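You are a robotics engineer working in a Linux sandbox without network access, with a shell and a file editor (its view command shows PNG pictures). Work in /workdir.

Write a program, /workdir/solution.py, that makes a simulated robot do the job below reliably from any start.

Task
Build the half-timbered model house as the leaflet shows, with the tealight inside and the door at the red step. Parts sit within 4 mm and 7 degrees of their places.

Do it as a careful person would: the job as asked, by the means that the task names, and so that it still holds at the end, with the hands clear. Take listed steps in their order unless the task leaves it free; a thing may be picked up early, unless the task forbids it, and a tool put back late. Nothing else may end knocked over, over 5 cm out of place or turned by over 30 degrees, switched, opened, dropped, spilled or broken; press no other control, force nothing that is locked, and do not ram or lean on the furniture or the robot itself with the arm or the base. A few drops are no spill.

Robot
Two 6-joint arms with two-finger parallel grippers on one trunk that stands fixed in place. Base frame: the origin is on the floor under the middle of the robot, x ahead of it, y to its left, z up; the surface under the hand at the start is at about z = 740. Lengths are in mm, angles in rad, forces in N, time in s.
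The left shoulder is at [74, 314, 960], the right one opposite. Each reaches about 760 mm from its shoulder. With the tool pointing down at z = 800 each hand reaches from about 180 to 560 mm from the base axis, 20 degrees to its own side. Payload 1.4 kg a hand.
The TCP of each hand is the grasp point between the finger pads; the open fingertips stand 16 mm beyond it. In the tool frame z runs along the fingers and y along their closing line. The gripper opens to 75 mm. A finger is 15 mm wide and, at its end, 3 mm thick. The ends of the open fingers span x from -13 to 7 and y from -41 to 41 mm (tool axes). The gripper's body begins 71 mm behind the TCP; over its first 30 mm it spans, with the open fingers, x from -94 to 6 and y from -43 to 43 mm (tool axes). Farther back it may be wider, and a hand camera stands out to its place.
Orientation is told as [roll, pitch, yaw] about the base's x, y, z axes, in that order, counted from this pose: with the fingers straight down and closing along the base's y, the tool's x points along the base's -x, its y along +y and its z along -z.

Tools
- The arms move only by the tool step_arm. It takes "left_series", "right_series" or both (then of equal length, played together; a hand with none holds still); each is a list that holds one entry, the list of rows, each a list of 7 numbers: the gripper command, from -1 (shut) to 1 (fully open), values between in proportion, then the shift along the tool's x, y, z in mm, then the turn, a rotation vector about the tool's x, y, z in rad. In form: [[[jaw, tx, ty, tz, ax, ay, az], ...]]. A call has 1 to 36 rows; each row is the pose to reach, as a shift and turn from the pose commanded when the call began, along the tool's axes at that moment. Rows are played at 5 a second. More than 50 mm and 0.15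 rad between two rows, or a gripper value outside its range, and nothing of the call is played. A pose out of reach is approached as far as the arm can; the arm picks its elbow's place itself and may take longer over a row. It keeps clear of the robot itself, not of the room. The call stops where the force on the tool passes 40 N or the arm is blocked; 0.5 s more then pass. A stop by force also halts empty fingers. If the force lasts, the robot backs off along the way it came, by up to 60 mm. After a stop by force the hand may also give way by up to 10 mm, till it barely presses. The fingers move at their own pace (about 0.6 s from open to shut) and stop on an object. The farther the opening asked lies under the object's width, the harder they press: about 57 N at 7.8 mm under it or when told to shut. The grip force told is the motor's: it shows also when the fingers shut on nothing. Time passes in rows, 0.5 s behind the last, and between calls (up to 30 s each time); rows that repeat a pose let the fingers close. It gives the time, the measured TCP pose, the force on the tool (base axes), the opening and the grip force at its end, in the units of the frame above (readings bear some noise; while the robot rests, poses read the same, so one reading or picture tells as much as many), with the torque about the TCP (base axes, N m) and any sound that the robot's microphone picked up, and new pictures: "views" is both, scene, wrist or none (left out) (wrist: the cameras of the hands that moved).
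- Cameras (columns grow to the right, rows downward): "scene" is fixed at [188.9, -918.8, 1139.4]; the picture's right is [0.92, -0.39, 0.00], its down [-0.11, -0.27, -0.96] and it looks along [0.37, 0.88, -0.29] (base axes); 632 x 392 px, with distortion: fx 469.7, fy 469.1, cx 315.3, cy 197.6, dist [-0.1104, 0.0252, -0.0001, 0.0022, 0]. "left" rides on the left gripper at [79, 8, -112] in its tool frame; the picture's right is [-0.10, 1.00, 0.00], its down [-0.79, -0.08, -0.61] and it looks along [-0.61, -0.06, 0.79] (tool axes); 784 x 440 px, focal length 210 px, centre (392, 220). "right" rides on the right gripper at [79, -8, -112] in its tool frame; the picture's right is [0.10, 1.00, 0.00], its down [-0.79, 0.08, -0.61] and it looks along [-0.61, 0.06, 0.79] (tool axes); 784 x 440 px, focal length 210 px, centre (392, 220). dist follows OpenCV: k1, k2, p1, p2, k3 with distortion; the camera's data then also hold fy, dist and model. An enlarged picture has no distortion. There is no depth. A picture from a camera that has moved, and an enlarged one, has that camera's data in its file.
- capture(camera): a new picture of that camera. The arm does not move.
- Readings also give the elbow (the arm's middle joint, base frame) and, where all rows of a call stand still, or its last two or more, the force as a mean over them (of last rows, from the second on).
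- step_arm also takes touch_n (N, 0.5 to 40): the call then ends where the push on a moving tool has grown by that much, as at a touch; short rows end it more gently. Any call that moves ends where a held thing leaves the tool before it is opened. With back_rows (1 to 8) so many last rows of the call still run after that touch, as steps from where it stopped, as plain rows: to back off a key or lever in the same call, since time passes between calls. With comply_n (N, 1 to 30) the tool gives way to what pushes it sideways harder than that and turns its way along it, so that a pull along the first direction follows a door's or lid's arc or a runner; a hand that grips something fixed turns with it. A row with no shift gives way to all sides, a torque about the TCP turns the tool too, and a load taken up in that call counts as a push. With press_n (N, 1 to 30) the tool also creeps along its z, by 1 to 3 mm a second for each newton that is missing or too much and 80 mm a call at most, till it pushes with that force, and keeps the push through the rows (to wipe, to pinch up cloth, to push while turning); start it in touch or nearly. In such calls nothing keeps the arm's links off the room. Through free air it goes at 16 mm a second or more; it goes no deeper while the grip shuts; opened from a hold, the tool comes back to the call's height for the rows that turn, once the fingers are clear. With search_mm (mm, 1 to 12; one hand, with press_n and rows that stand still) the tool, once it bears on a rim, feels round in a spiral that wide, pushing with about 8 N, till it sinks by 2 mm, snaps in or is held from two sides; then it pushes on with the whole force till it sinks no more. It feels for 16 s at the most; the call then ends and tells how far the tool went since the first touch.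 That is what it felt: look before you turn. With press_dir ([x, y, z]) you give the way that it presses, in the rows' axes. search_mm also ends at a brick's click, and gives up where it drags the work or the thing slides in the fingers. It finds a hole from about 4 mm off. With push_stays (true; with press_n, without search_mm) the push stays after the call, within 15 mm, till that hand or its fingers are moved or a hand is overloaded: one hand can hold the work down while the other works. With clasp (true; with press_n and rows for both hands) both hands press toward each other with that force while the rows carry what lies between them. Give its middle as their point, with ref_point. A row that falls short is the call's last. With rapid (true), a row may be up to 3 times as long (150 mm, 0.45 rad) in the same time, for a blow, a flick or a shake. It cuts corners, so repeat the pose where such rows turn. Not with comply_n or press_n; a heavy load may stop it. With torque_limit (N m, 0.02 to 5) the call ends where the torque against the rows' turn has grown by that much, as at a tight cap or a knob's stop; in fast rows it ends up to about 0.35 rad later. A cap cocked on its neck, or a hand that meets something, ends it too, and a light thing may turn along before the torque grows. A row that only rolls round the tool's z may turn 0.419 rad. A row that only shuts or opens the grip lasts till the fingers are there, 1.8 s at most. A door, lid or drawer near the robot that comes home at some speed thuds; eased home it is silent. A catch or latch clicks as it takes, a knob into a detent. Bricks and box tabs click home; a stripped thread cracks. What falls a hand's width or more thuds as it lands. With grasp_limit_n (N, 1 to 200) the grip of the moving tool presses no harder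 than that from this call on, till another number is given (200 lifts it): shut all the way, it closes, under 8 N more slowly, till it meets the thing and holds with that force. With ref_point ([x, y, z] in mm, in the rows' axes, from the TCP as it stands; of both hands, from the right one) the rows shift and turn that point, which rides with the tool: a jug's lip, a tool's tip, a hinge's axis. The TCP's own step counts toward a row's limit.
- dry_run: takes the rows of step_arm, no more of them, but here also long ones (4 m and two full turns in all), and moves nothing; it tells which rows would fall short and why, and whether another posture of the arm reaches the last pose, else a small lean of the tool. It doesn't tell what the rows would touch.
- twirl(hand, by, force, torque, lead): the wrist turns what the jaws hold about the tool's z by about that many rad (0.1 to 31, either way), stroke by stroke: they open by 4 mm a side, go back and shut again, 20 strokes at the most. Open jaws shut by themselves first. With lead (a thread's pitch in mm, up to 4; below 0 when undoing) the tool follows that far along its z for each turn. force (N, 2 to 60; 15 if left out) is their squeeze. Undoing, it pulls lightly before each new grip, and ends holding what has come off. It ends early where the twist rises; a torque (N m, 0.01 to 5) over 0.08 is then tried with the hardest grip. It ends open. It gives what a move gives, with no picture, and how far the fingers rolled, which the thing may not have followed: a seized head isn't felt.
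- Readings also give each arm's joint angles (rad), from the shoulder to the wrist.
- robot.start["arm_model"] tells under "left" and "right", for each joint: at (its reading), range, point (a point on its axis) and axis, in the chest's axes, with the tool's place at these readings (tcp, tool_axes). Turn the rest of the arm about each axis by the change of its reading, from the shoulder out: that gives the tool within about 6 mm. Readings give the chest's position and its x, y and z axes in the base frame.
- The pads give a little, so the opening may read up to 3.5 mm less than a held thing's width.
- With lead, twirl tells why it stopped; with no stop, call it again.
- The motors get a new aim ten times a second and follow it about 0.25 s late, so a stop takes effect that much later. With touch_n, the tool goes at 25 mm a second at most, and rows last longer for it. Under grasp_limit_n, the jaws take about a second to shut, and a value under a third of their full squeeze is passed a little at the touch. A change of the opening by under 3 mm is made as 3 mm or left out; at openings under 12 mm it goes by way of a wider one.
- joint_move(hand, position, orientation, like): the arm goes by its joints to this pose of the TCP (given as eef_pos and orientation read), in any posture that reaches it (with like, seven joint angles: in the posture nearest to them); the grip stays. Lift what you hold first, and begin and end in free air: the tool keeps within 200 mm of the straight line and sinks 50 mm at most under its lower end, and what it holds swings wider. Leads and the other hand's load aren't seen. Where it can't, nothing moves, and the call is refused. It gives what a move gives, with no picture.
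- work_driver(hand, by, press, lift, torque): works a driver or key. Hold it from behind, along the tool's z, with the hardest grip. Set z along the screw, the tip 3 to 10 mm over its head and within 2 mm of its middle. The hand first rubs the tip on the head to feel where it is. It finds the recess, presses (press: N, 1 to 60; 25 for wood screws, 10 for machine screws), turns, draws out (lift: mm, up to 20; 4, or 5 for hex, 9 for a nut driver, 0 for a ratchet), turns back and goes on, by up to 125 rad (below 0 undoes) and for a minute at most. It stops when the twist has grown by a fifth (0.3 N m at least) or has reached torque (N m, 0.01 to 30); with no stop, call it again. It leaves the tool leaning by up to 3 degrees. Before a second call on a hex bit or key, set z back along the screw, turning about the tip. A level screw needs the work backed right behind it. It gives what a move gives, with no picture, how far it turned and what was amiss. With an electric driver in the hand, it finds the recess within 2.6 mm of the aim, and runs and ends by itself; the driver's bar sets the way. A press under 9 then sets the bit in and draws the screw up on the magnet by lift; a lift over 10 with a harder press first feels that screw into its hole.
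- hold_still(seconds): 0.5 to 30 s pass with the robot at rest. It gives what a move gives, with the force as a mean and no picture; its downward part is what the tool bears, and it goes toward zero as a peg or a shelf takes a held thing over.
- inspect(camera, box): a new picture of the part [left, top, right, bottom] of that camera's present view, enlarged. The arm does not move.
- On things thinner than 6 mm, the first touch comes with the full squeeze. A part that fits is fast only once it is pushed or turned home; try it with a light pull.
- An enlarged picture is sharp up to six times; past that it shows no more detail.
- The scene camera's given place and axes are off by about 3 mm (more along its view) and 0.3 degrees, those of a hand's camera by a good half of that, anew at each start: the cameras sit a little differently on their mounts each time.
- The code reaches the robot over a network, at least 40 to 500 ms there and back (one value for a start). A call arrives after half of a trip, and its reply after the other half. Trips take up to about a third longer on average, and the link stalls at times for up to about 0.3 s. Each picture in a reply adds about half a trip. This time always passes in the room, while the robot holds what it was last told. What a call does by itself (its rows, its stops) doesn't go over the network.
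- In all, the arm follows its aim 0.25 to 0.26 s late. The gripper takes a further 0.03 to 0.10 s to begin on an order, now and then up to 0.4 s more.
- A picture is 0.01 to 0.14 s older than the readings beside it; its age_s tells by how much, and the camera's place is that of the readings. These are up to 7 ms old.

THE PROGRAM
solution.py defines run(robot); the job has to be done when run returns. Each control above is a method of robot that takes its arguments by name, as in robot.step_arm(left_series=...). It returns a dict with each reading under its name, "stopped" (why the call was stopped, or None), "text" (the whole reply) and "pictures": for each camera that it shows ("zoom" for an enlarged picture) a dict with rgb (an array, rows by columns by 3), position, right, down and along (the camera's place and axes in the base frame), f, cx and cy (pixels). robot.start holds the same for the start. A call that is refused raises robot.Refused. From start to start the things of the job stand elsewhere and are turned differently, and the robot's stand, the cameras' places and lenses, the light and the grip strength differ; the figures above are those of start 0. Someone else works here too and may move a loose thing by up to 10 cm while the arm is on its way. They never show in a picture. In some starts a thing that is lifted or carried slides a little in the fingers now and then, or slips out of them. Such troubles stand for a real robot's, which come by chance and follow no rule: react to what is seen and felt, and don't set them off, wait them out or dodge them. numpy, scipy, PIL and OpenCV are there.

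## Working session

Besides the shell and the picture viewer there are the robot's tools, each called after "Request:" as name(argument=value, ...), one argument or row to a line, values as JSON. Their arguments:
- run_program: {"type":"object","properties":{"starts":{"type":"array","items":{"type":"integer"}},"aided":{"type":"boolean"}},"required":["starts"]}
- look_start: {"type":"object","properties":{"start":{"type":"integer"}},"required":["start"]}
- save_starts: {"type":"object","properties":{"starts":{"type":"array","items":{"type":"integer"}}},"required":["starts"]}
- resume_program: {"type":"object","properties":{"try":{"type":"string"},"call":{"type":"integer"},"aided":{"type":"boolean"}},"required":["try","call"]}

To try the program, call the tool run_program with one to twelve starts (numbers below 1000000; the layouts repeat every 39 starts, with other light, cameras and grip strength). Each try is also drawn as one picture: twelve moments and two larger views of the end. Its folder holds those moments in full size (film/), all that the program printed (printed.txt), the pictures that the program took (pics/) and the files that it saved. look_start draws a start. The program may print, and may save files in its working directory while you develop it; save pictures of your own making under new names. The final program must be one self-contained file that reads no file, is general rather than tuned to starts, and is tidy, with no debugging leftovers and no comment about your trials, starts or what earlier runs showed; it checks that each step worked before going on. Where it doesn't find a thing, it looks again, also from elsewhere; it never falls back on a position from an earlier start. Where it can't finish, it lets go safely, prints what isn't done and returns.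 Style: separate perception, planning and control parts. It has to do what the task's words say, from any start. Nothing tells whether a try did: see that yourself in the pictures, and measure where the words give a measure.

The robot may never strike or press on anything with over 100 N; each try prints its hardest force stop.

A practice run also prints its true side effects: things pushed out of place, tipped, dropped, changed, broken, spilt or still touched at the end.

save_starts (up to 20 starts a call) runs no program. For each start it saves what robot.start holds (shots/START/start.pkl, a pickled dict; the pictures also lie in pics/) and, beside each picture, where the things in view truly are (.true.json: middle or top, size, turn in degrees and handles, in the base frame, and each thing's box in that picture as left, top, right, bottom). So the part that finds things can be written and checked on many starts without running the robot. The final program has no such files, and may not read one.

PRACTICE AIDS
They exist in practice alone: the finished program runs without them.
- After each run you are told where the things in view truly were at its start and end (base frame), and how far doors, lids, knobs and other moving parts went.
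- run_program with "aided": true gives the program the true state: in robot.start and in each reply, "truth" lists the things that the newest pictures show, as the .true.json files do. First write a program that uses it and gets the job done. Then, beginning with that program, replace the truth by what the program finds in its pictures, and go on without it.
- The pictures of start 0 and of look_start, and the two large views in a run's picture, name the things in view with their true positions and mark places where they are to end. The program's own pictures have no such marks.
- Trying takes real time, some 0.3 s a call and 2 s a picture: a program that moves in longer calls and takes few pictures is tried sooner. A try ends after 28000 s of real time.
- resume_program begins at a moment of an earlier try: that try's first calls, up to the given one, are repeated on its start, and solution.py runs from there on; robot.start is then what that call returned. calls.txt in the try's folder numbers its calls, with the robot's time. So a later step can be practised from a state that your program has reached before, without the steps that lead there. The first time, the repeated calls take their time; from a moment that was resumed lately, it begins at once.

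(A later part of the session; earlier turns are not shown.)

Request:
run_program(
  starts=[12,13,14,15,16,17,18,19],
  aided=true,
)

```text
start 12: the program ran to its end; ended at 4 s after 3 calls; force stops 0; side effects: none; picture: runs/012_start12/film.png
truly, at the start (base frame, mm): house plinth middle [345.0, 2.0, 754.0], turned -108.0 degrees; electric tealight middle [554.0, 79.0, 756.0], turned 176.0 degrees; corner post middle [337.0, 471.0, 803.0], turned -2.0 degrees; corner post middle [389.0, 469.0, 803.0], turned -92.0 degrees; corner post middle [441.0, 467.0, 803.0], turned -2.0 degrees; corner post middle [335.0, 420.0, 803.0], turned -92.0 degrees; wall post middle [387.0, 417.0, 797.0], turned -2.0 degrees; wall post middle [439.0, 415.0, 797.0], turned -92.0 degrees; door panel middle [406.0, 311.0, 783.0], turned -93.0 degrees; window panel middle [400.0, 203.0, 783.0], turned -93.0 degrees; plaster panel middle [452.0, 308.0, 783.0], turned -93.0 degrees; plaster panel middle [446.0, 200.0, 783.0], turned -93.0 degrees; brick panel middle [498.0, 306.0, 783.0], turned -93.0 degrees; brick panel middle [492.0, 198.0, 783.0], turned -93.0 degrees; timber frame middle [443.0, -264.0, 747.0], turned -1.0 degrees; house gable middle [359.0, -422.0, 777.0], turned 97.0 degrees
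truly, at the end (base frame, mm): house plinth middle [345.0, 2.0, 754.0], turned -108.0 degrees; electric tealight middle [554.0, 79.0, 756.0], turned 176.0 degrees; corner post middle [337.0, 471.0, 803.0], turned -2.0 degrees; corner post middle [389.0, 469.0, 803.0], turned -92.0 degrees; corner post middle [441.0, 467.0, 803.0], turned -2.0 degrees; corner post middle [335.0, 420.0, 803.0], turned -92.0 degrees; wall post middle [387.0, 417.0, 797.0], turned -2.0 degrees; wall post middle [439.0, 415.0, 797.0], turned -92.0 degrees; door panel middle [406.0, 311.0, 783.0], turned -93.0 degrees; window panel middle [400.0, 203.0, 783.0], turned -93.0 degrees; plaster panel middle [452.0, 308.0, 783.0], turned -93.0 degrees; plaster panel middle [446.0, 200.0, 783.0], turned -93.0 degrees; brick panel middle [498.0, 306.0, 783.0], turned -93.0 degrees; brick panel middle [492.0, 198.0, 783.0], turned -93.0 degrees; timber frame middle [443.0, -264.0, 747.0], turned -1.0 degrees; house gable middle [359.0, -422.0, 777.0], turned 97.0 degrees
built 0 t 4 pics 1 cpu 1 
    if after: after(r,*a,**k)
              ~~~~~^^^^^^^^^^
  File "solution.py", line 2422, in _snap
    with open(f'snap/{_Dev.n:04d}.pkl','wb') as f: _P(f).dump((c.world,c.hand.name,d,_Dev.truth))
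                                                   ~~~~~~~~~~^^^^^^^^^^^^^^^^^^^^^^^^^^^^^^^^^^^^
_pickle.PicklingError: Can't pickle <class '<run_path>.World'>: import of module '<run_path>' failed

start 13: the program ran to its end; ended at 3 s after 3 calls; force stops 0; side effects: none; picture: runs/012_start13/film.png
truly, at the start (base frame, mm): house plinth middle [353.0, 4.0, 754.0], turned -161.0 degrees; electric tealight middle [590.0, 133.0, 756.0], turned -118.0 degrees; corner post middle [371.0, 490.0, 803.0], turned 14.0 degrees; corner post middle [422.0, 503.0, 803.0], turned -76.0 degrees; corner post middle [472.0, 516.0, 803.0], turned 14.0 degrees; corner post middle [384.0, 440.0, 803.0], turned -76.0 degrees; wall post middle [434.0, 452.0, 797.0], turned 14.0 degrees; wall post middle [485.0, 465.0, 797.0], turned -76.0 degrees; door panel middle [427.0, 306.0, 783.0], turned -93.0 degrees; window panel middle [421.0, 198.0, 783.0], turned -93.0 degrees; plaster panel middle [473.0, 304.0, 783.0], turned -93.0 degrees; plaster panel middle [467.0, 196.0, 783.0], turned -93.0 degrees; brick panel middle [518.0, 302.0, 783.0], turned -93.0 degrees; brick panel middle [513.0, 194.0, 783.0], turned -93.0 degrees; timber frame middle [407.0, -226.0, 747.0], turned 168.0 degrees; house gable middle [664.0, -317.0, 777.0], turned -165.0 degrees
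truly, at the end (base frame, mm): house plinth middle [353.0, 4.0, 754.0], turned -161.0 degrees; electric tealight middle [590.0, 133.0, 756.0], turned -118.0 degrees; corner post middle [371.0, 490.0, 803.0], turned 14.0 degrees; corner post middle [422.0, 503.0, 803.0], turned -76.0 degrees; corner post middle [472.0, 516.0, 803.0], turned 14.0 degrees; corner post middle [384.0, 440.0, 803.0], turned -76.0 degrees; wall post middle [434.0, 452.0, 797.0], turned 14.0 degrees; wall post middle [485.0, 465.0, 797.0], turned -76.0 degrees; door panel middle [427.0, 306.0, 783.0], turned -93.0 degrees; window panel middle [421.0, 198.0, 783.0], turned -93.0 degrees; plaster panel middle [473.0, 304.0, 783.0], turned -93.0 degrees; plaster panel middle [467.0, 196.0, 783.0], turned -93.0 degrees; brick panel middle [518.0, 302.0, 783.0], turned -93.0 degrees; brick panel middle [513.0, 194.0, 783.0], turned -93.0 degrees; timber frame middle [407.0, -226.0, 747.0], turned 168.0 degrees; house gable middle [664.0, -317.0, 777.0], turned -165.0 degrees
built 0 t 3 pics 1 cpu 1 
    if after: after(r,*a,**k)
              ~~~~~^^^^^^^^^^
  File "solution.py", line 2422, in _snap
    with open(f'snap/{_Dev.n:04d}.pkl','wb') as f: _P(f).dump((c.world,c.hand.name,d,_Dev.truth))
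                                                   ~~~~~~~~~~^^^^^^^^^^^^^^^^^^^^^^^^^^^^^^^^^^^^
_pickle.PicklingError: Can't pickle <class '<run_path>.World'>: import of module '<run_path>' failed

start 14: the program ran to its end; ended at 3 s after 3 calls; force stops 0; side effects: none; picture: runs/012_start14/film.png
truly, at the start (base frame, mm): house plinth middle [478.0, -26.0, 754.0], turned -94.0 degrees; electric tealight middle [618.0, 56.0, 756.0], turned -164.0 degrees; corner post middle [316.0, 426.0, 803.0], turned 18.0 degrees; corner post middle [365.0, 442.0, 803.0], turned -72.0 degrees; corner post middle [415.0, 459.0, 803.0], turned 18.0 degrees; corner post middle [332.0, 377.0, 803.0], turned -72.0 degrees; wall post middle [382.0, 393.0, 797.0], turned 18.0 degrees; wall post middle [431.0, 410.0, 797.0], turned -72.0 degrees; door panel middle [457.0, 265.0, 783.0], turned -91.0 degrees; window panel middle [455.0, 157.0, 783.0], turned -91.0 degrees; plaster panel middle [503.0, 264.0, 783.0], turned -91.0 degrees; plaster panel middle [501.0, 156.0, 783.0], turned -91.0 degrees; brick panel middle [549.0, 263.0, 783.0], turned -91.0 degrees; brick panel middle [547.0, 155.0, 783.0], turned -91.0 degrees; timber frame middle [289.0, -180.0, 747.0], turned -89.0 degrees; house gable middle [396.0, -410.0, 777.0], turned 121.0 degrees
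truly, at the end (base frame, mm): house plinth middle [478.0, -26.0, 754.0], turned -94.0 degrees; electric tealight middle [618.0, 56.0, 756.0], turned -164.0 degrees; corner post middle [316.0, 426.0, 803.0], turned 18.0 degrees; corner post middle [365.0, 442.0, 803.0], turned -72.0 degrees; corner post middle [415.0, 459.0, 803.0], turned 18.0 degrees; corner post middle [332.0, 377.0, 803.0], turned -72.0 degrees; wall post middle [382.0, 393.0, 797.0], turned 18.0 degrees; wall post middle [431.0, 410.0, 797.0], turned -72.0 degrees; door panel middle [457.0, 265.0, 783.0], turned -91.0 degrees; window panel middle [455.0, 157.0, 783.0], turned -91.0 degrees; plaster panel middle [503.0, 264.0, 783.0], turned -91.0 degrees; plaster panel middle [501.0, 156.0, 783.0], turned -91.0 degrees; brick panel middle [549.0, 263.0, 783.0], turned -91.0 degrees; brick panel middle [547.0, 155.0, 783.0], turned -91.0 degrees; timber frame middle [289.0, -180.0, 747.0], turned -89.0 degrees; house gable middle [396.0, -410.0, 777.0], turned 121.0 degrees
built 0 t 3 pics 1 cpu 1 
    if after: after(r,*a,**k)
              ~~~~~^^^^^^^^^^
  File "solution.py", line 2422, in _snap
    with open(f'snap/{_Dev.n:04d}.pkl','wb') as f: _P(f).dump((c.world,c.hand.name,d,_Dev.truth))
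                                                   ~~~~~~~~~~^^^^^^^^^^^^^^^^^^^^^^^^^^^^^^^^^^^^
_pickle.PicklingError: Can't pickle <class '<run_path>.World'>: import of module '<run_path>' failed

start 15: the program ran to its end; ended at 3 s after 3 calls; force stops 0; side effects: none; picture: runs/012_start15/film.png
truly, at the start (base frame, mm): house plinth middle [467.0, 19.0, 754.0], turned -91.0 degrees; electric tealight middle [608.0, 62.0, 756.0], turned 80.0 degrees; corner post middle [363.0, 478.0, 803.0], turned 7.0 degrees; corner post middle [414.0, 484.0, 803.0], turned -83.0 degrees; corner post middle [466.0, 490.0, 803.0], turned 7.0 degrees; corner post middle [369.0, 426.0, 803.0], turned -83.0 degrees; wall post middle [421.0, 433.0, 797.0], turned 7.0 degrees; wall post middle [472.0, 439.0, 797.0], turned -83.0 degrees; door panel middle [453.0, 302.0, 783.0], turned -88.0 degrees; window panel middle [456.0, 194.0, 783.0], turned -88.0 degrees; plaster panel middle [499.0, 303.0, 783.0], turned -88.0 degrees; plaster panel middle [502.0, 195.0, 783.0], turned -88.0 degrees; brick panel middle [545.0, 304.0, 783.0], turned -88.0 degrees; brick panel middle [548.0, 196.0, 783.0], turned -88.0 degrees; timber frame middle [412.0, -228.0, 747.0], turned 150.0 degrees; house gable middle [483.0, -388.0, 777.0], turned -104.0 degrees
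truly, at the end (base frame, mm): house plinth middle [467.0, 19.0, 754.0], turned -91.0 degrees; electric tealight middle [608.0, 62.0, 756.0], turned 80.0 degrees; corner post middle [363.0, 478.0, 803.0], turned 7.0 degrees; corner post middle [414.0, 484.0, 803.0], turned -83.0 degrees; corner post middle [466.0, 490.0, 803.0], turned 7.0 degrees; corner post middle [369.0, 426.0, 803.0], turned -83.0 degrees; wall post middle [421.0, 433.0, 797.0], turned 7.0 degrees; wall post middle [472.0, 439.0, 797.0], turned -83.0 degrees; door panel middle [453.0, 302.0, 783.0], turned -88.0 degrees; window panel middle [456.0, 194.0, 783.0], turned -88.0 degrees; plaster panel middle [499.0, 303.0, 783.0], turned -88.0 degrees; plaster panel middle [502.0, 195.0, 783.0], turned -88.0 degrees; brick panel middle [545.0, 304.0, 783.0], turned -88.0 degrees; brick panel middle [548.0, 196.0, 783.0], turned -88.0 degrees; timber frame middle [412.0, -228.0, 747.0], turned 150.0 degrees; house gable middle [483.0, -388.0, 777.0], turned -104.0 degrees
built 0 t 3 pics 1 cpu 1 
    if after: after(r,*a,**k)
              ~~~~~^^^^^^^^^^
  File "solution.py", line 2422, in _snap
    with open(f'snap/{_Dev.n:04d}.pkl','wb') as f: _P(f).dump((c.world,c.hand.name,d,_Dev.truth))
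                                                   ~~~~~~~~~~^^^^^^^^^^^^^^^^^^^^^^^^^^^^^^^^^^^^
_pickle.PicklingError: Can't pickle <class '<run_path>.World'>: import of module '<run_path>' failed

start 16: the program ran to its end; ended at 4 s after 3 calls; force stops 0; side effects: none; picture: runs/012_start16/film.png
truly, at the start (base frame, mm): house plinth middle [379.0, -117.0, 754.0], turned -164.0 degrees; electric tealight middle [590.0, -27.0, 756.0], turned 16.0 degrees; corner post middle [315.0, 381.0, 803.0], turned -4.0 degrees; corner post middle [367.0, 377.0, 803.0], turned -94.0 degrees; corner post middle [419.0, 373.0, 803.0], turned -4.0 degrees; corner post middle [311.0, 329.0, 803.0], turned -94.0 degrees; wall post middle [363.0, 325.0, 797.0], turned -4.0 degrees; wall post middle [415.0, 321.0, 797.0], turned -94.0 degrees; door panel middle [445.0, 195.0, 783.0], turned -91.0 degrees; window panel middle [443.0, 87.0, 783.0], turned -91.0 degrees; plaster panel middle [491.0, 194.0, 783.0], turned -91.0 degrees; plaster panel middle [489.0, 86.0, 783.0], turned -91.0 degrees; brick panel middle [537.0, 194.0, 783.0], turned -91.0 degrees; brick panel middle [535.0, 86.0, 783.0], turned -91.0 degrees; timber frame middle [311.0, -338.0, 747.0], turned 15.0 degrees; house gable middle [358.0, -457.0, 777.0], turned -87.0 degrees
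truly, at the end (base frame, mm): house plinth middle [379.0, -117.0, 754.0], turned -164.0 degrees; electric tealight middle [590.0, -27.0, 756.0], turned 16.0 degrees; corner post middle [315.0, 381.0, 803.0], turned -4.0 degrees; corner post middle [367.0, 377.0, 803.0], turned -94.0 degrees; corner post middle [419.0, 373.0, 803.0], turned -4.0 degrees; corner post middle [311.0, 329.0, 803.0], turned -94.0 degrees; wall post middle [363.0, 325.0, 797.0], turned -4.0 degrees; wall post middle [415.0, 321.0, 797.0], turned -94.0 degrees; door panel middle [445.0, 195.0, 783.0], turned -91.0 degrees; window panel middle [443.0, 87.0, 783.0], turned -91.0 degrees; plaster panel middle [491.0, 194.0, 783.0], turned -91.0 degrees; plaster panel middle [489.0, 86.0, 783.0], turned -91.0 degrees; brick panel middle [537.0, 194.0, 783.0], turned -91.0 degrees; brick panel middle [535.0, 86.0, 783.0], turned -91.0 degrees; timber frame middle [311.0, -338.0, 747.0], turned 15.0 degrees; house gable middle [358.0, -457.0, 777.0], turned -87.0 degrees
built 0 t 3 pics 1 cpu 1 
    if after: after(r,*a,**k)
              ~~~~~^^^^^^^^^^
  File "solution.py", line 2422, in _snap
    with open(f'snap/{_Dev.n:04d}.pkl','wb') as f: _P(f).dump((c.world,c.hand.name,d,_Dev.truth))
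                                                   ~~~~~~~~~~^^^^^^^^^^^^^^^^^^^^^^^^^^^^^^^^^^^^
_pickle.PicklingError: Can't pickle <class '<run_path>.World'>: import of module '<run_path>' failed

start 17: the program ran to its end; ended at 4 s after 3 calls; force stops 0; side effects: none; picture: runs/012_start17/film.png
truly, at the start (base frame, mm): house plinth middle [423.0, -5.0, 754.0], turned 99.0 degrees; electric tealight middle [618.0, 141.0, 756.0], turned -159.0 degrees; corner post middle [309.0, 435.0, 803.0], turned 36.0 degrees; corner post middle [351.0, 465.0, 803.0], turned -54.0 degrees; corner post middle [394.0, 495.0, 803.0], turned 36.0 degrees; corner post middle [339.0, 393.0, 803.0], turned -54.0 degrees; wall post middle [381.0, 423.0, 797.0], turned 36.0 degrees; wall post middle [424.0, 453.0, 797.0], turned -54.0 degrees; door panel middle [423.0, 296.0, 783.0], turned -90.0 degrees; window panel middle [422.0, 188.0, 783.0], turned -90.0 degrees; plaster panel middle [469.0, 296.0, 783.0], turned -90.0 degrees; plaster panel middle [468.0, 188.0, 783.0], turned -90.0 degrees; brick panel middle [515.0, 295.0, 783.0], turned -90.0 degrees; brick panel middle [514.0, 187.0, 783.0], turned -90.0 degrees; timber frame middle [372.0, -288.0, 747.0], turned 32.0 degrees; house gable middle [595.0, -403.0, 777.0], turned -65.0 degrees
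truly, at the end (base frame, mm): house plinth middle [423.0, -5.0, 754.0], turned 99.0 degrees; electric tealight middle [618.0, 141.0, 756.0], turned -159.0 degrees; corner post middle [309.0, 435.0, 803.0], turned 36.0 degrees; corner post middle [351.0, 465.0, 803.0], turned -54.0 degrees; corner post middle [394.0, 495.0, 803.0], turned 36.0 degrees; corner post middle [339.0, 393.0, 803.0], turned -54.0 degrees; wall post middle [381.0, 423.0, 797.0], turned 36.0 degrees; wall post middle [424.0, 453.0, 797.0], turned -54.0 degrees; door panel middle [423.0, 296.0, 783.0], turned -90.0 degrees; window panel middle [422.0, 188.0, 783.0], turned -90.0 degrees; plaster panel middle [469.0, 296.0, 783.0], turned -90.0 degrees; plaster panel middle [468.0, 188.0, 783.0], turned -90.0 degrees; brick panel middle [515.0, 295.0, 783.0], turned -90.0 degrees; brick panel middle [514.0, 187.0, 783.0], turned -90.0 degrees; timber frame middle [372.0, -288.0, 747.0], turned 32.0 degrees; house gable middle [595.0, -403.0, 777.0], turned -65.0 degrees
built 0 t 3 pics 1 cpu 1 
    if after: after(r,*a,**k)
              ~~~~~^^^^^^^^^^
  File "solution.py", line 2422, in _snap
    with open(f'snap/{_Dev.n:04d}.pkl','wb') as f: _P(f).dump((c.world,c.hand.name,d,_Dev.truth))
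                                                   ~~~~~~~~~~^^^^^^^^^^^^^^^^^^^^^^^^^^^^^^^^^^^^
_pickle.PicklingError: Can't pickle <class '<run_path>.World'>: import of module '<run_path>' failed

start 18: the program ran to its end; ended at 4 s after 3 calls; force stops 0; side effects: none; picture: runs/012_start18/film.png
truly, at the start (base frame, mm): house plinth middle [470.0, 110.0, 754.0], turned -90.0 degrees; electric tealight middle [605.0, 379.0, 756.0], turned -160.0 degrees; corner post middle [333.0, 560.0, 803.0], turned 8.0 degrees; corner post middle [384.0, 567.0, 803.0], turned -82.0 degrees; corner post middle [436.0, 574.0, 803.0], turned 8.0 degrees; corner post middle [340.0, 508.0, 803.0], turned -82.0 degrees; wall post middle [391.0, 515.0, 797.0], turned 8.0 degrees; wall post middle [443.0, 522.0, 797.0], turned -82.0 degrees; door panel middle [428.0, 407.0, 783.0], turned -84.0 degrees; window panel middle [441.0, 299.0, 783.0], turned -84.0 degrees; plaster panel middle [474.0, 412.0, 783.0], turned -84.0 degrees; plaster panel middle [486.0, 304.0, 783.0], turned -84.0 degrees; brick panel middle [520.0, 417.0, 783.0], turned -84.0 degrees; brick panel middle [532.0, 309.0, 783.0], turned -84.0 degrees; timber frame middle [318.0, -203.0, 747.0], turned 174.0 degrees; house gable middle [494.0, -371.0, 777.0], turned 120.0 degrees
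truly, at the end (base frame, mm): house plinth middle [470.0, 110.0, 754.0], turned -90.0 degrees; electric tealight middle [605.0, 379.0, 756.0], turned -160.0 degrees; corner post middle [333.0, 560.0, 803.0], turned 8.0 degrees; corner post middle [384.0, 567.0, 803.0], turned -82.0 degrees; corner post middle [436.0, 574.0, 803.0], turned 8.0 degrees; corner post middle [340.0, 508.0, 803.0], turned -82.0 degrees; wall post middle [391.0, 515.0, 797.0], turned 8.0 degrees; wall post middle [443.0, 522.0, 797.0], turned -82.0 degrees; door panel middle [428.0, 407.0, 783.0], turned -84.0 degrees; window panel middle [441.0, 299.0, 783.0], turned -84.0 degrees; plaster panel middle [474.0, 412.0, 783.0], turned -84.0 degrees; plaster panel middle [486.0, 304.0, 783.0], turned -84.0 degrees; brick panel middle [520.0, 417.0, 783.0], turned -84.0 degrees; brick panel middle [532.0, 309.0, 783.0], turned -84.0 degrees; timber frame middle [318.0, -203.0, 747.0], turned 174.0 degrees; house gable middle [494.0, -371.0, 777.0], turned 120.0 degrees
built 0 t 4 pics 1 cpu 1 
    if after: after(r,*a,**k)
              ~~~~~^^^^^^^^^^
  File "solution.py", line 2422, in _snap
    with open(f'snap/{_Dev.n:04d}.pkl','wb') as f: _P(f).dump((c.world,c.hand.name,d,_Dev.truth))
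                                                   ~~~~~~~~~~^^^^^^^^^^^^^^^^^^^^^^^^^^^^^^^^^^^^
_pickle.PicklingError: Can't pickle <class '<run_path>.World'>: import of module '<run_path>' failed

start 19: the program ran to its end; ended at 4 s after 3 calls; force stops 0; side effects: none; picture: runs/012_start19/film.png
truly, at the start (base frame, mm): house plinth middle [314.0, -34.0, 754.0], turned 19.0 degrees; electric tealight middle [644.0, 47.0, 756.0], turned -7.0 degrees; corner post middle [406.0, 392.0, 803.0], turned 1.0 degrees; corner post middle [458.0, 393.0, 803.0], turned -89.0 degrees; corner post middle [510.0, 394.0, 803.0], turned 1.0 degrees; corner post middle [407.0, 340.0, 803.0], turned -89.0 degrees; wall post middle [459.0, 341.0, 797.0], turned 1.0 degrees; wall post middle [511.0, 342.0, 797.0], turned -89.0 degrees; door panel middle [401.0, 242.0, 783.0], turned -84.0 degrees; window panel middle [413.0, 134.0, 783.0], turned -84.0 degrees; plaster panel middle [446.0, 247.0, 783.0], turned -84.0 degrees; plaster panel middle [458.0, 139.0, 783.0], turned -84.0 degrees; brick panel middle [492.0, 252.0, 783.0], turned -84.0 degrees; brick panel middle [504.0, 144.0, 783.0], turned -84.0 degrees; timber frame middle [434.0, -282.0, 747.0], turned -106.0 degrees; house gable middle [429.0, -429.0, 777.0], turned -80.0 degrees
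truly, at the end (base frame, mm): house plinth middle [314.0, -34.0, 754.0], turned 19.0 degrees; electric tealight middle [644.0, 47.0, 756.0], turned -7.0 degrees; corner post middle [406.0, 392.0, 803.0], turned 1.0 degrees; corner post middle [458.0, 393.0, 803.0], turned -89.0 degrees; corner post middle [510.0, 394.0, 803.0], turned 1.0 degrees; corner post middle [407.0, 340.0, 803.0], turned -89.0 degrees; wall post middle [459.0, 341.0, 797.0], turned 1.0 degrees; wall post middle [511.0, 342.0, 797.0], turned -89.0 degrees; door panel middle [401.0, 242.0, 783.0], turned -84.0 degrees; window panel middle [413.0, 134.0, 783.0], turned -84.0 degrees; plaster panel middle [446.0, 247.0, 783.0], turned -84.0 degrees; plaster panel middle [458.0, 139.0, 783.0], turned -84.0 degrees; brick panel middle [492.0, 252.0, 783.0], turned -84.0 degrees; brick panel middle [504.0, 144.0, 783.0], turned -84.0 degrees; timber frame middle [434.0, -282.0, 747.0], turned -106.0 degrees; house gable middle [429.0, -429.0, 777.0], turned -80.0 degrees
built 0 t 3 pics 1 cpu 1 
    if after: after(r,*a,**k)
              ~~~~~^^^^^^^^^^
  File "solution.py", line 2422, in _snap
    with open(f'snap/{_Dev.n:04d}.pkl','wb') as f: _P(f).dump((c.world,c.hand.name,d,_Dev.truth))
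                                                   ~~~~~~~~~~^^^^^^^^^^^^^^^^^^^^^^^^^^^^^^^^^^^^
_pickle.PicklingError: Can't pickle <class '<run_path>.World'>: import of module '<run_path>' failed
```

```bash
cd /workdir && wc -l src/*.py dev/*.py && cat build.sh dev/hook.py dev/first.py
```

```text
    16 src/00_head.py
   267 src/10_geometry.py
   195 src/20_parts.py
    97 src/25_arm.py
   199 src/30_vision.py
   148 src/35_search.py
   187 src/40_world.py
   155 src/45_sight.py
    65 src/47_ground.py
   147 src/50_room.py
   312 src/55_plan.py
   112 src/57_site.py
   134 src/60_control.py
   274 src/70_skills.py
    45 src/80_job.py
    34 dev/base0.py
    93 dev/base1.py
     5 dev/first.py
   207 dev/geometry_old.py
    76 dev/hook.py
    29 dev/kin0.py
    67 dev/lib.py
    98 dev/mock.py
    67 dev/models.py
    17 dev/new.py
    48 dev/plan.py
    44 dev/surv.py
   201 dev/vision_old.py
  3339 total
#!/bin/bash
# ./build.sh [extra dev files...]  -> solution.py
cd /workdir; : > solution.py; first=1
for f in src/*.py "$@"; do [ $first = 1 ] || printf '\n\n' >> solution.py; first=0; cat $f >> solution.py; done
python3 -m py_compile solution.py
# ---------------- development only: logging ----------------
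import pickle as _pickle, time as _time, traceback as _tb, os as _os, builtins as _bi
class _P(_pickle.Pickler):
    def persistent_id(s,o): return o.name if isinstance(o,Kind) else None
class _Dev: t=0.0; n=0; pics=0; calls=[]; builder=None; out=None; snap=True; truth=None; said=[]
def _tr(*a):
    _Dev.out.write(f'{_Dev.t:6.1f} c{_Dev.n:<4d}'+' '.join(str(x) for x in a)+'\n'); _Dev.out.flush()
def print(*a): _tr('PRINT',*a); _Dev.said.append(f'{_Dev.t:.0f}s '+' '.join(map(str,a)))
def _v(x,d=1): return '['+' '.join(f'{a:.{d}f}' for a in x)+']'
def _tw(T): t=pose_twist(T); return _v(t[:3])+_v(t[3:]/DEG)
def _f(p): return '(%.0f,%.0f,%.0f y%.0f)'%(*p[:3,3],yaw_of(p)/DEG)
class _Proxy:
    def __init__(s,r): s._r=r; s.start=r.start; s.Refused=r.Refused
    def __getattr__(s,name):
        def call(**k):
            try: r=getattr(s._r,name)(**k)
            except s.Refused as e: _tr('REFUSED',name,e); raise
            _Dev.n+=1; _Dev.t=r.get('time_s',_Dev.t)
            if r.get('truth'): _Dev.truth=r['truth']
            if r.get('stopped'): _tr('STOPPED',r['stopped'])
            snd=[l for l in r.get('text','').split('\n') if 'sound' in l.lower() or 'heard' in l.lower()]
            if snd: _tr('SOUND',snd)
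            if name=='inspect': _Dev.last=r['pictures']['zoom']
            _Dev.calls.append(dict(n=_Dev.n,name=name,args=k,reply={a:b for a,b in r.items() if a!='pictures'}))
            return r
        return call
def _wrap(cls,name,before=None,after=None):
    f=getattr(cls,name)
    def g(*a,**k):
        if before: before(*a,**k)
        r=f(*a,**k)
        if after: after(r,*a,**k)
        return r
    setattr(cls,name,g)
def _snap(v,c,box):
    _Dev.pics+=1
    if _Dev.snap:
        _os.makedirs('snap',exist_ok=True); d=dict(_Dev.last); d['rgb']=cv2.imencode('.png',d['rgb'],[cv2.IMWRITE_PNG_COMPRESSION,1])[1]
        with open(f'snap/{_Dev.n:04d}.pkl','wb') as f: _P(f).dump((c.world,c.hand.name,d,_Dev.truth))
    _tr('  view',c.hand.name,f'zoom {v.picture.f/210:.1f}')
_wrap(Camera,'view',after=_snap)
_wrap(Arm,'play',after=lambda r,a,*x,**k:_Dev.calls[-1].update(side=a.hand.name,command=joints_for(a.command,a.hand.side),read=a.hand.read_joints,true=a.hand.joints,sag=a.sag))
def _fit(fit,s,v,t,cov=None):
    if s.world.hands[0].tint is not None and _Dev.builder.planner is not None:
        _tr(f'    fit {t.kind.name} q{fit.quality:.2f} n{fit.count}',_tw(inverse(t.pose)@v.hand.camera.pose@fit.place),'' if cov is None else 'wide')
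_wrap(Sight,'fit',after=_fit)
_wrap(Arm,'settle',after=lambda r,a,tool,point=(0,0,0),*x,**k:_tr('  settle miss',_v(apply(a.hand.pose,point)-apply(tool,point)),_v(rot_log(a.hand.pose[:3,:3]@tool[:3,:3].T)/DEG),'sag',_v(a.sag*1e3,0)))
def _pressed(r,a,tools,force,*x,**k):
    t=_Dev.builder.held(a.hand); rep=_Dev.calls[-1]['reply']
    _tr('  press',len(tools),_tw(inverse(_Dev.goal.pose)@t.pose) if t else '','F',rep[a.hand.name+'_force'],'w',a.hand.opening); _Dev.calls[-1]['press']=force
_wrap(Arm,'press',after=_pressed)
_wrap(Arm,'set_jaw',after=lambda r,a,o,**k:_tr('  jaw',f'{o:.0f} ->',a.hand.opening,'grip',_Dev.calls[-1]['reply'].get(a.hand.name+'_grasp_force')))
_wrap(Arm,'glide',after=lambda r,a,*t,**k:_tr('  glide miss',_v(a.hand.pose[:3,3]-t[-1][:3,3]),'w',a.hand.opening))
_wrap(Arm,'travel',after=lambda r,a,c,*x,**k:_tr('  travel',a.hand.name,len(c),_v(a.hand.pose[:3,3],0),'w',a.hand.opening))
_wrap(Room,'route',after=lambda r,*a:r[1]>0 and _tr('  ROUTE DIP',r[1]))
_wrap(Builder,'__init__',after=lambda r,b,robot:setattr(_Dev,'builder',b))
def _surveyed(r,b):
    _tr('SURVEY',*[t.kind.name[:6]+_f(t.pose) for t in b.world.things if t.support is None])
    g=b.planner.ground; o,g.outlooks=g.outlooks,None
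    with open('world.pkl','wb') as f: _P(f).dump((b.world,g))
    g.outlooks=o
_wrap(Builder,'survey',after=_surveyed)
_wrap(Builder,'slide',before=lambda b,p:_tr('SLIDE',p.hand.name,_f(p.path[0]),_f(p.path[-1])),after=lambda r,b,p:_tr('SLID',_f(b.plinth.pose)))
_wrap(Builder,'take',before=lambda b,t,k:_tr('TAKE',t.kind.name,k.hand.name,_f(t.pose),f'cost {k.cost:.1f} lean {np.arccos(-(t.pose@k.station)[2,2])/DEG:.0f} slack {gap(k.grip,k.station)[1]/DEG:.0f}','grip',_v(apply(k.grip,(0,0,PAD))),f'cpu {_time.process_time():.0f}'))
def _set(b,t,s,*a): _Dev.goal=s.goal; _tr('SET',t.kind.name,_f(s.goal.pose),f'cost {s.cost:.1f}','' if s.goal.final else 'REST')
_wrap(Builder,'set_down',before=_set)
_wrap(Builder,'sight_work',after=lambda r,b,h,t,g,*a:_tr('  work',_tw(inverse(g.pose)@t.pose),'sd',_v(np.sqrt(np.diag(b.world.doubt(t,g.support)))*[1,1,1,57,57,57],2)))
_wrap(Builder,'confirm',after=lambda r,b,h,t,g:_tr('DONE',t.kind.name,_tw(inverse(g.pose)@t.pose)))
_run=run
def run(robot):
    _Dev.out=open('trace.txt','w')
    try: _run(_Proxy(robot))
    except Exception: _tr(_tb.format_exc()); _Dev.said.append(_tb.format_exc()[-400:])
    finally:
        _pickle.dump(_Dev.calls,open('calls.pkl','wb'))
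        b=_Dev.builder; _tr('END'); _bi.print(f'built {sum(t.built for t in b.world.things)} t {_Dev.t:.0f} pics {_Dev.pics} cpu {_time.process_time():.0f}',' | '.join(_Dev.said)[-600:])
LEAFLET_ALL=LEAFLET
_bp=build_parts
def build_parts(b,kind,places):
    if kind not in (TEALIGHT,CORNER_POST): return 1
    return _bp(b,kind,places)
```

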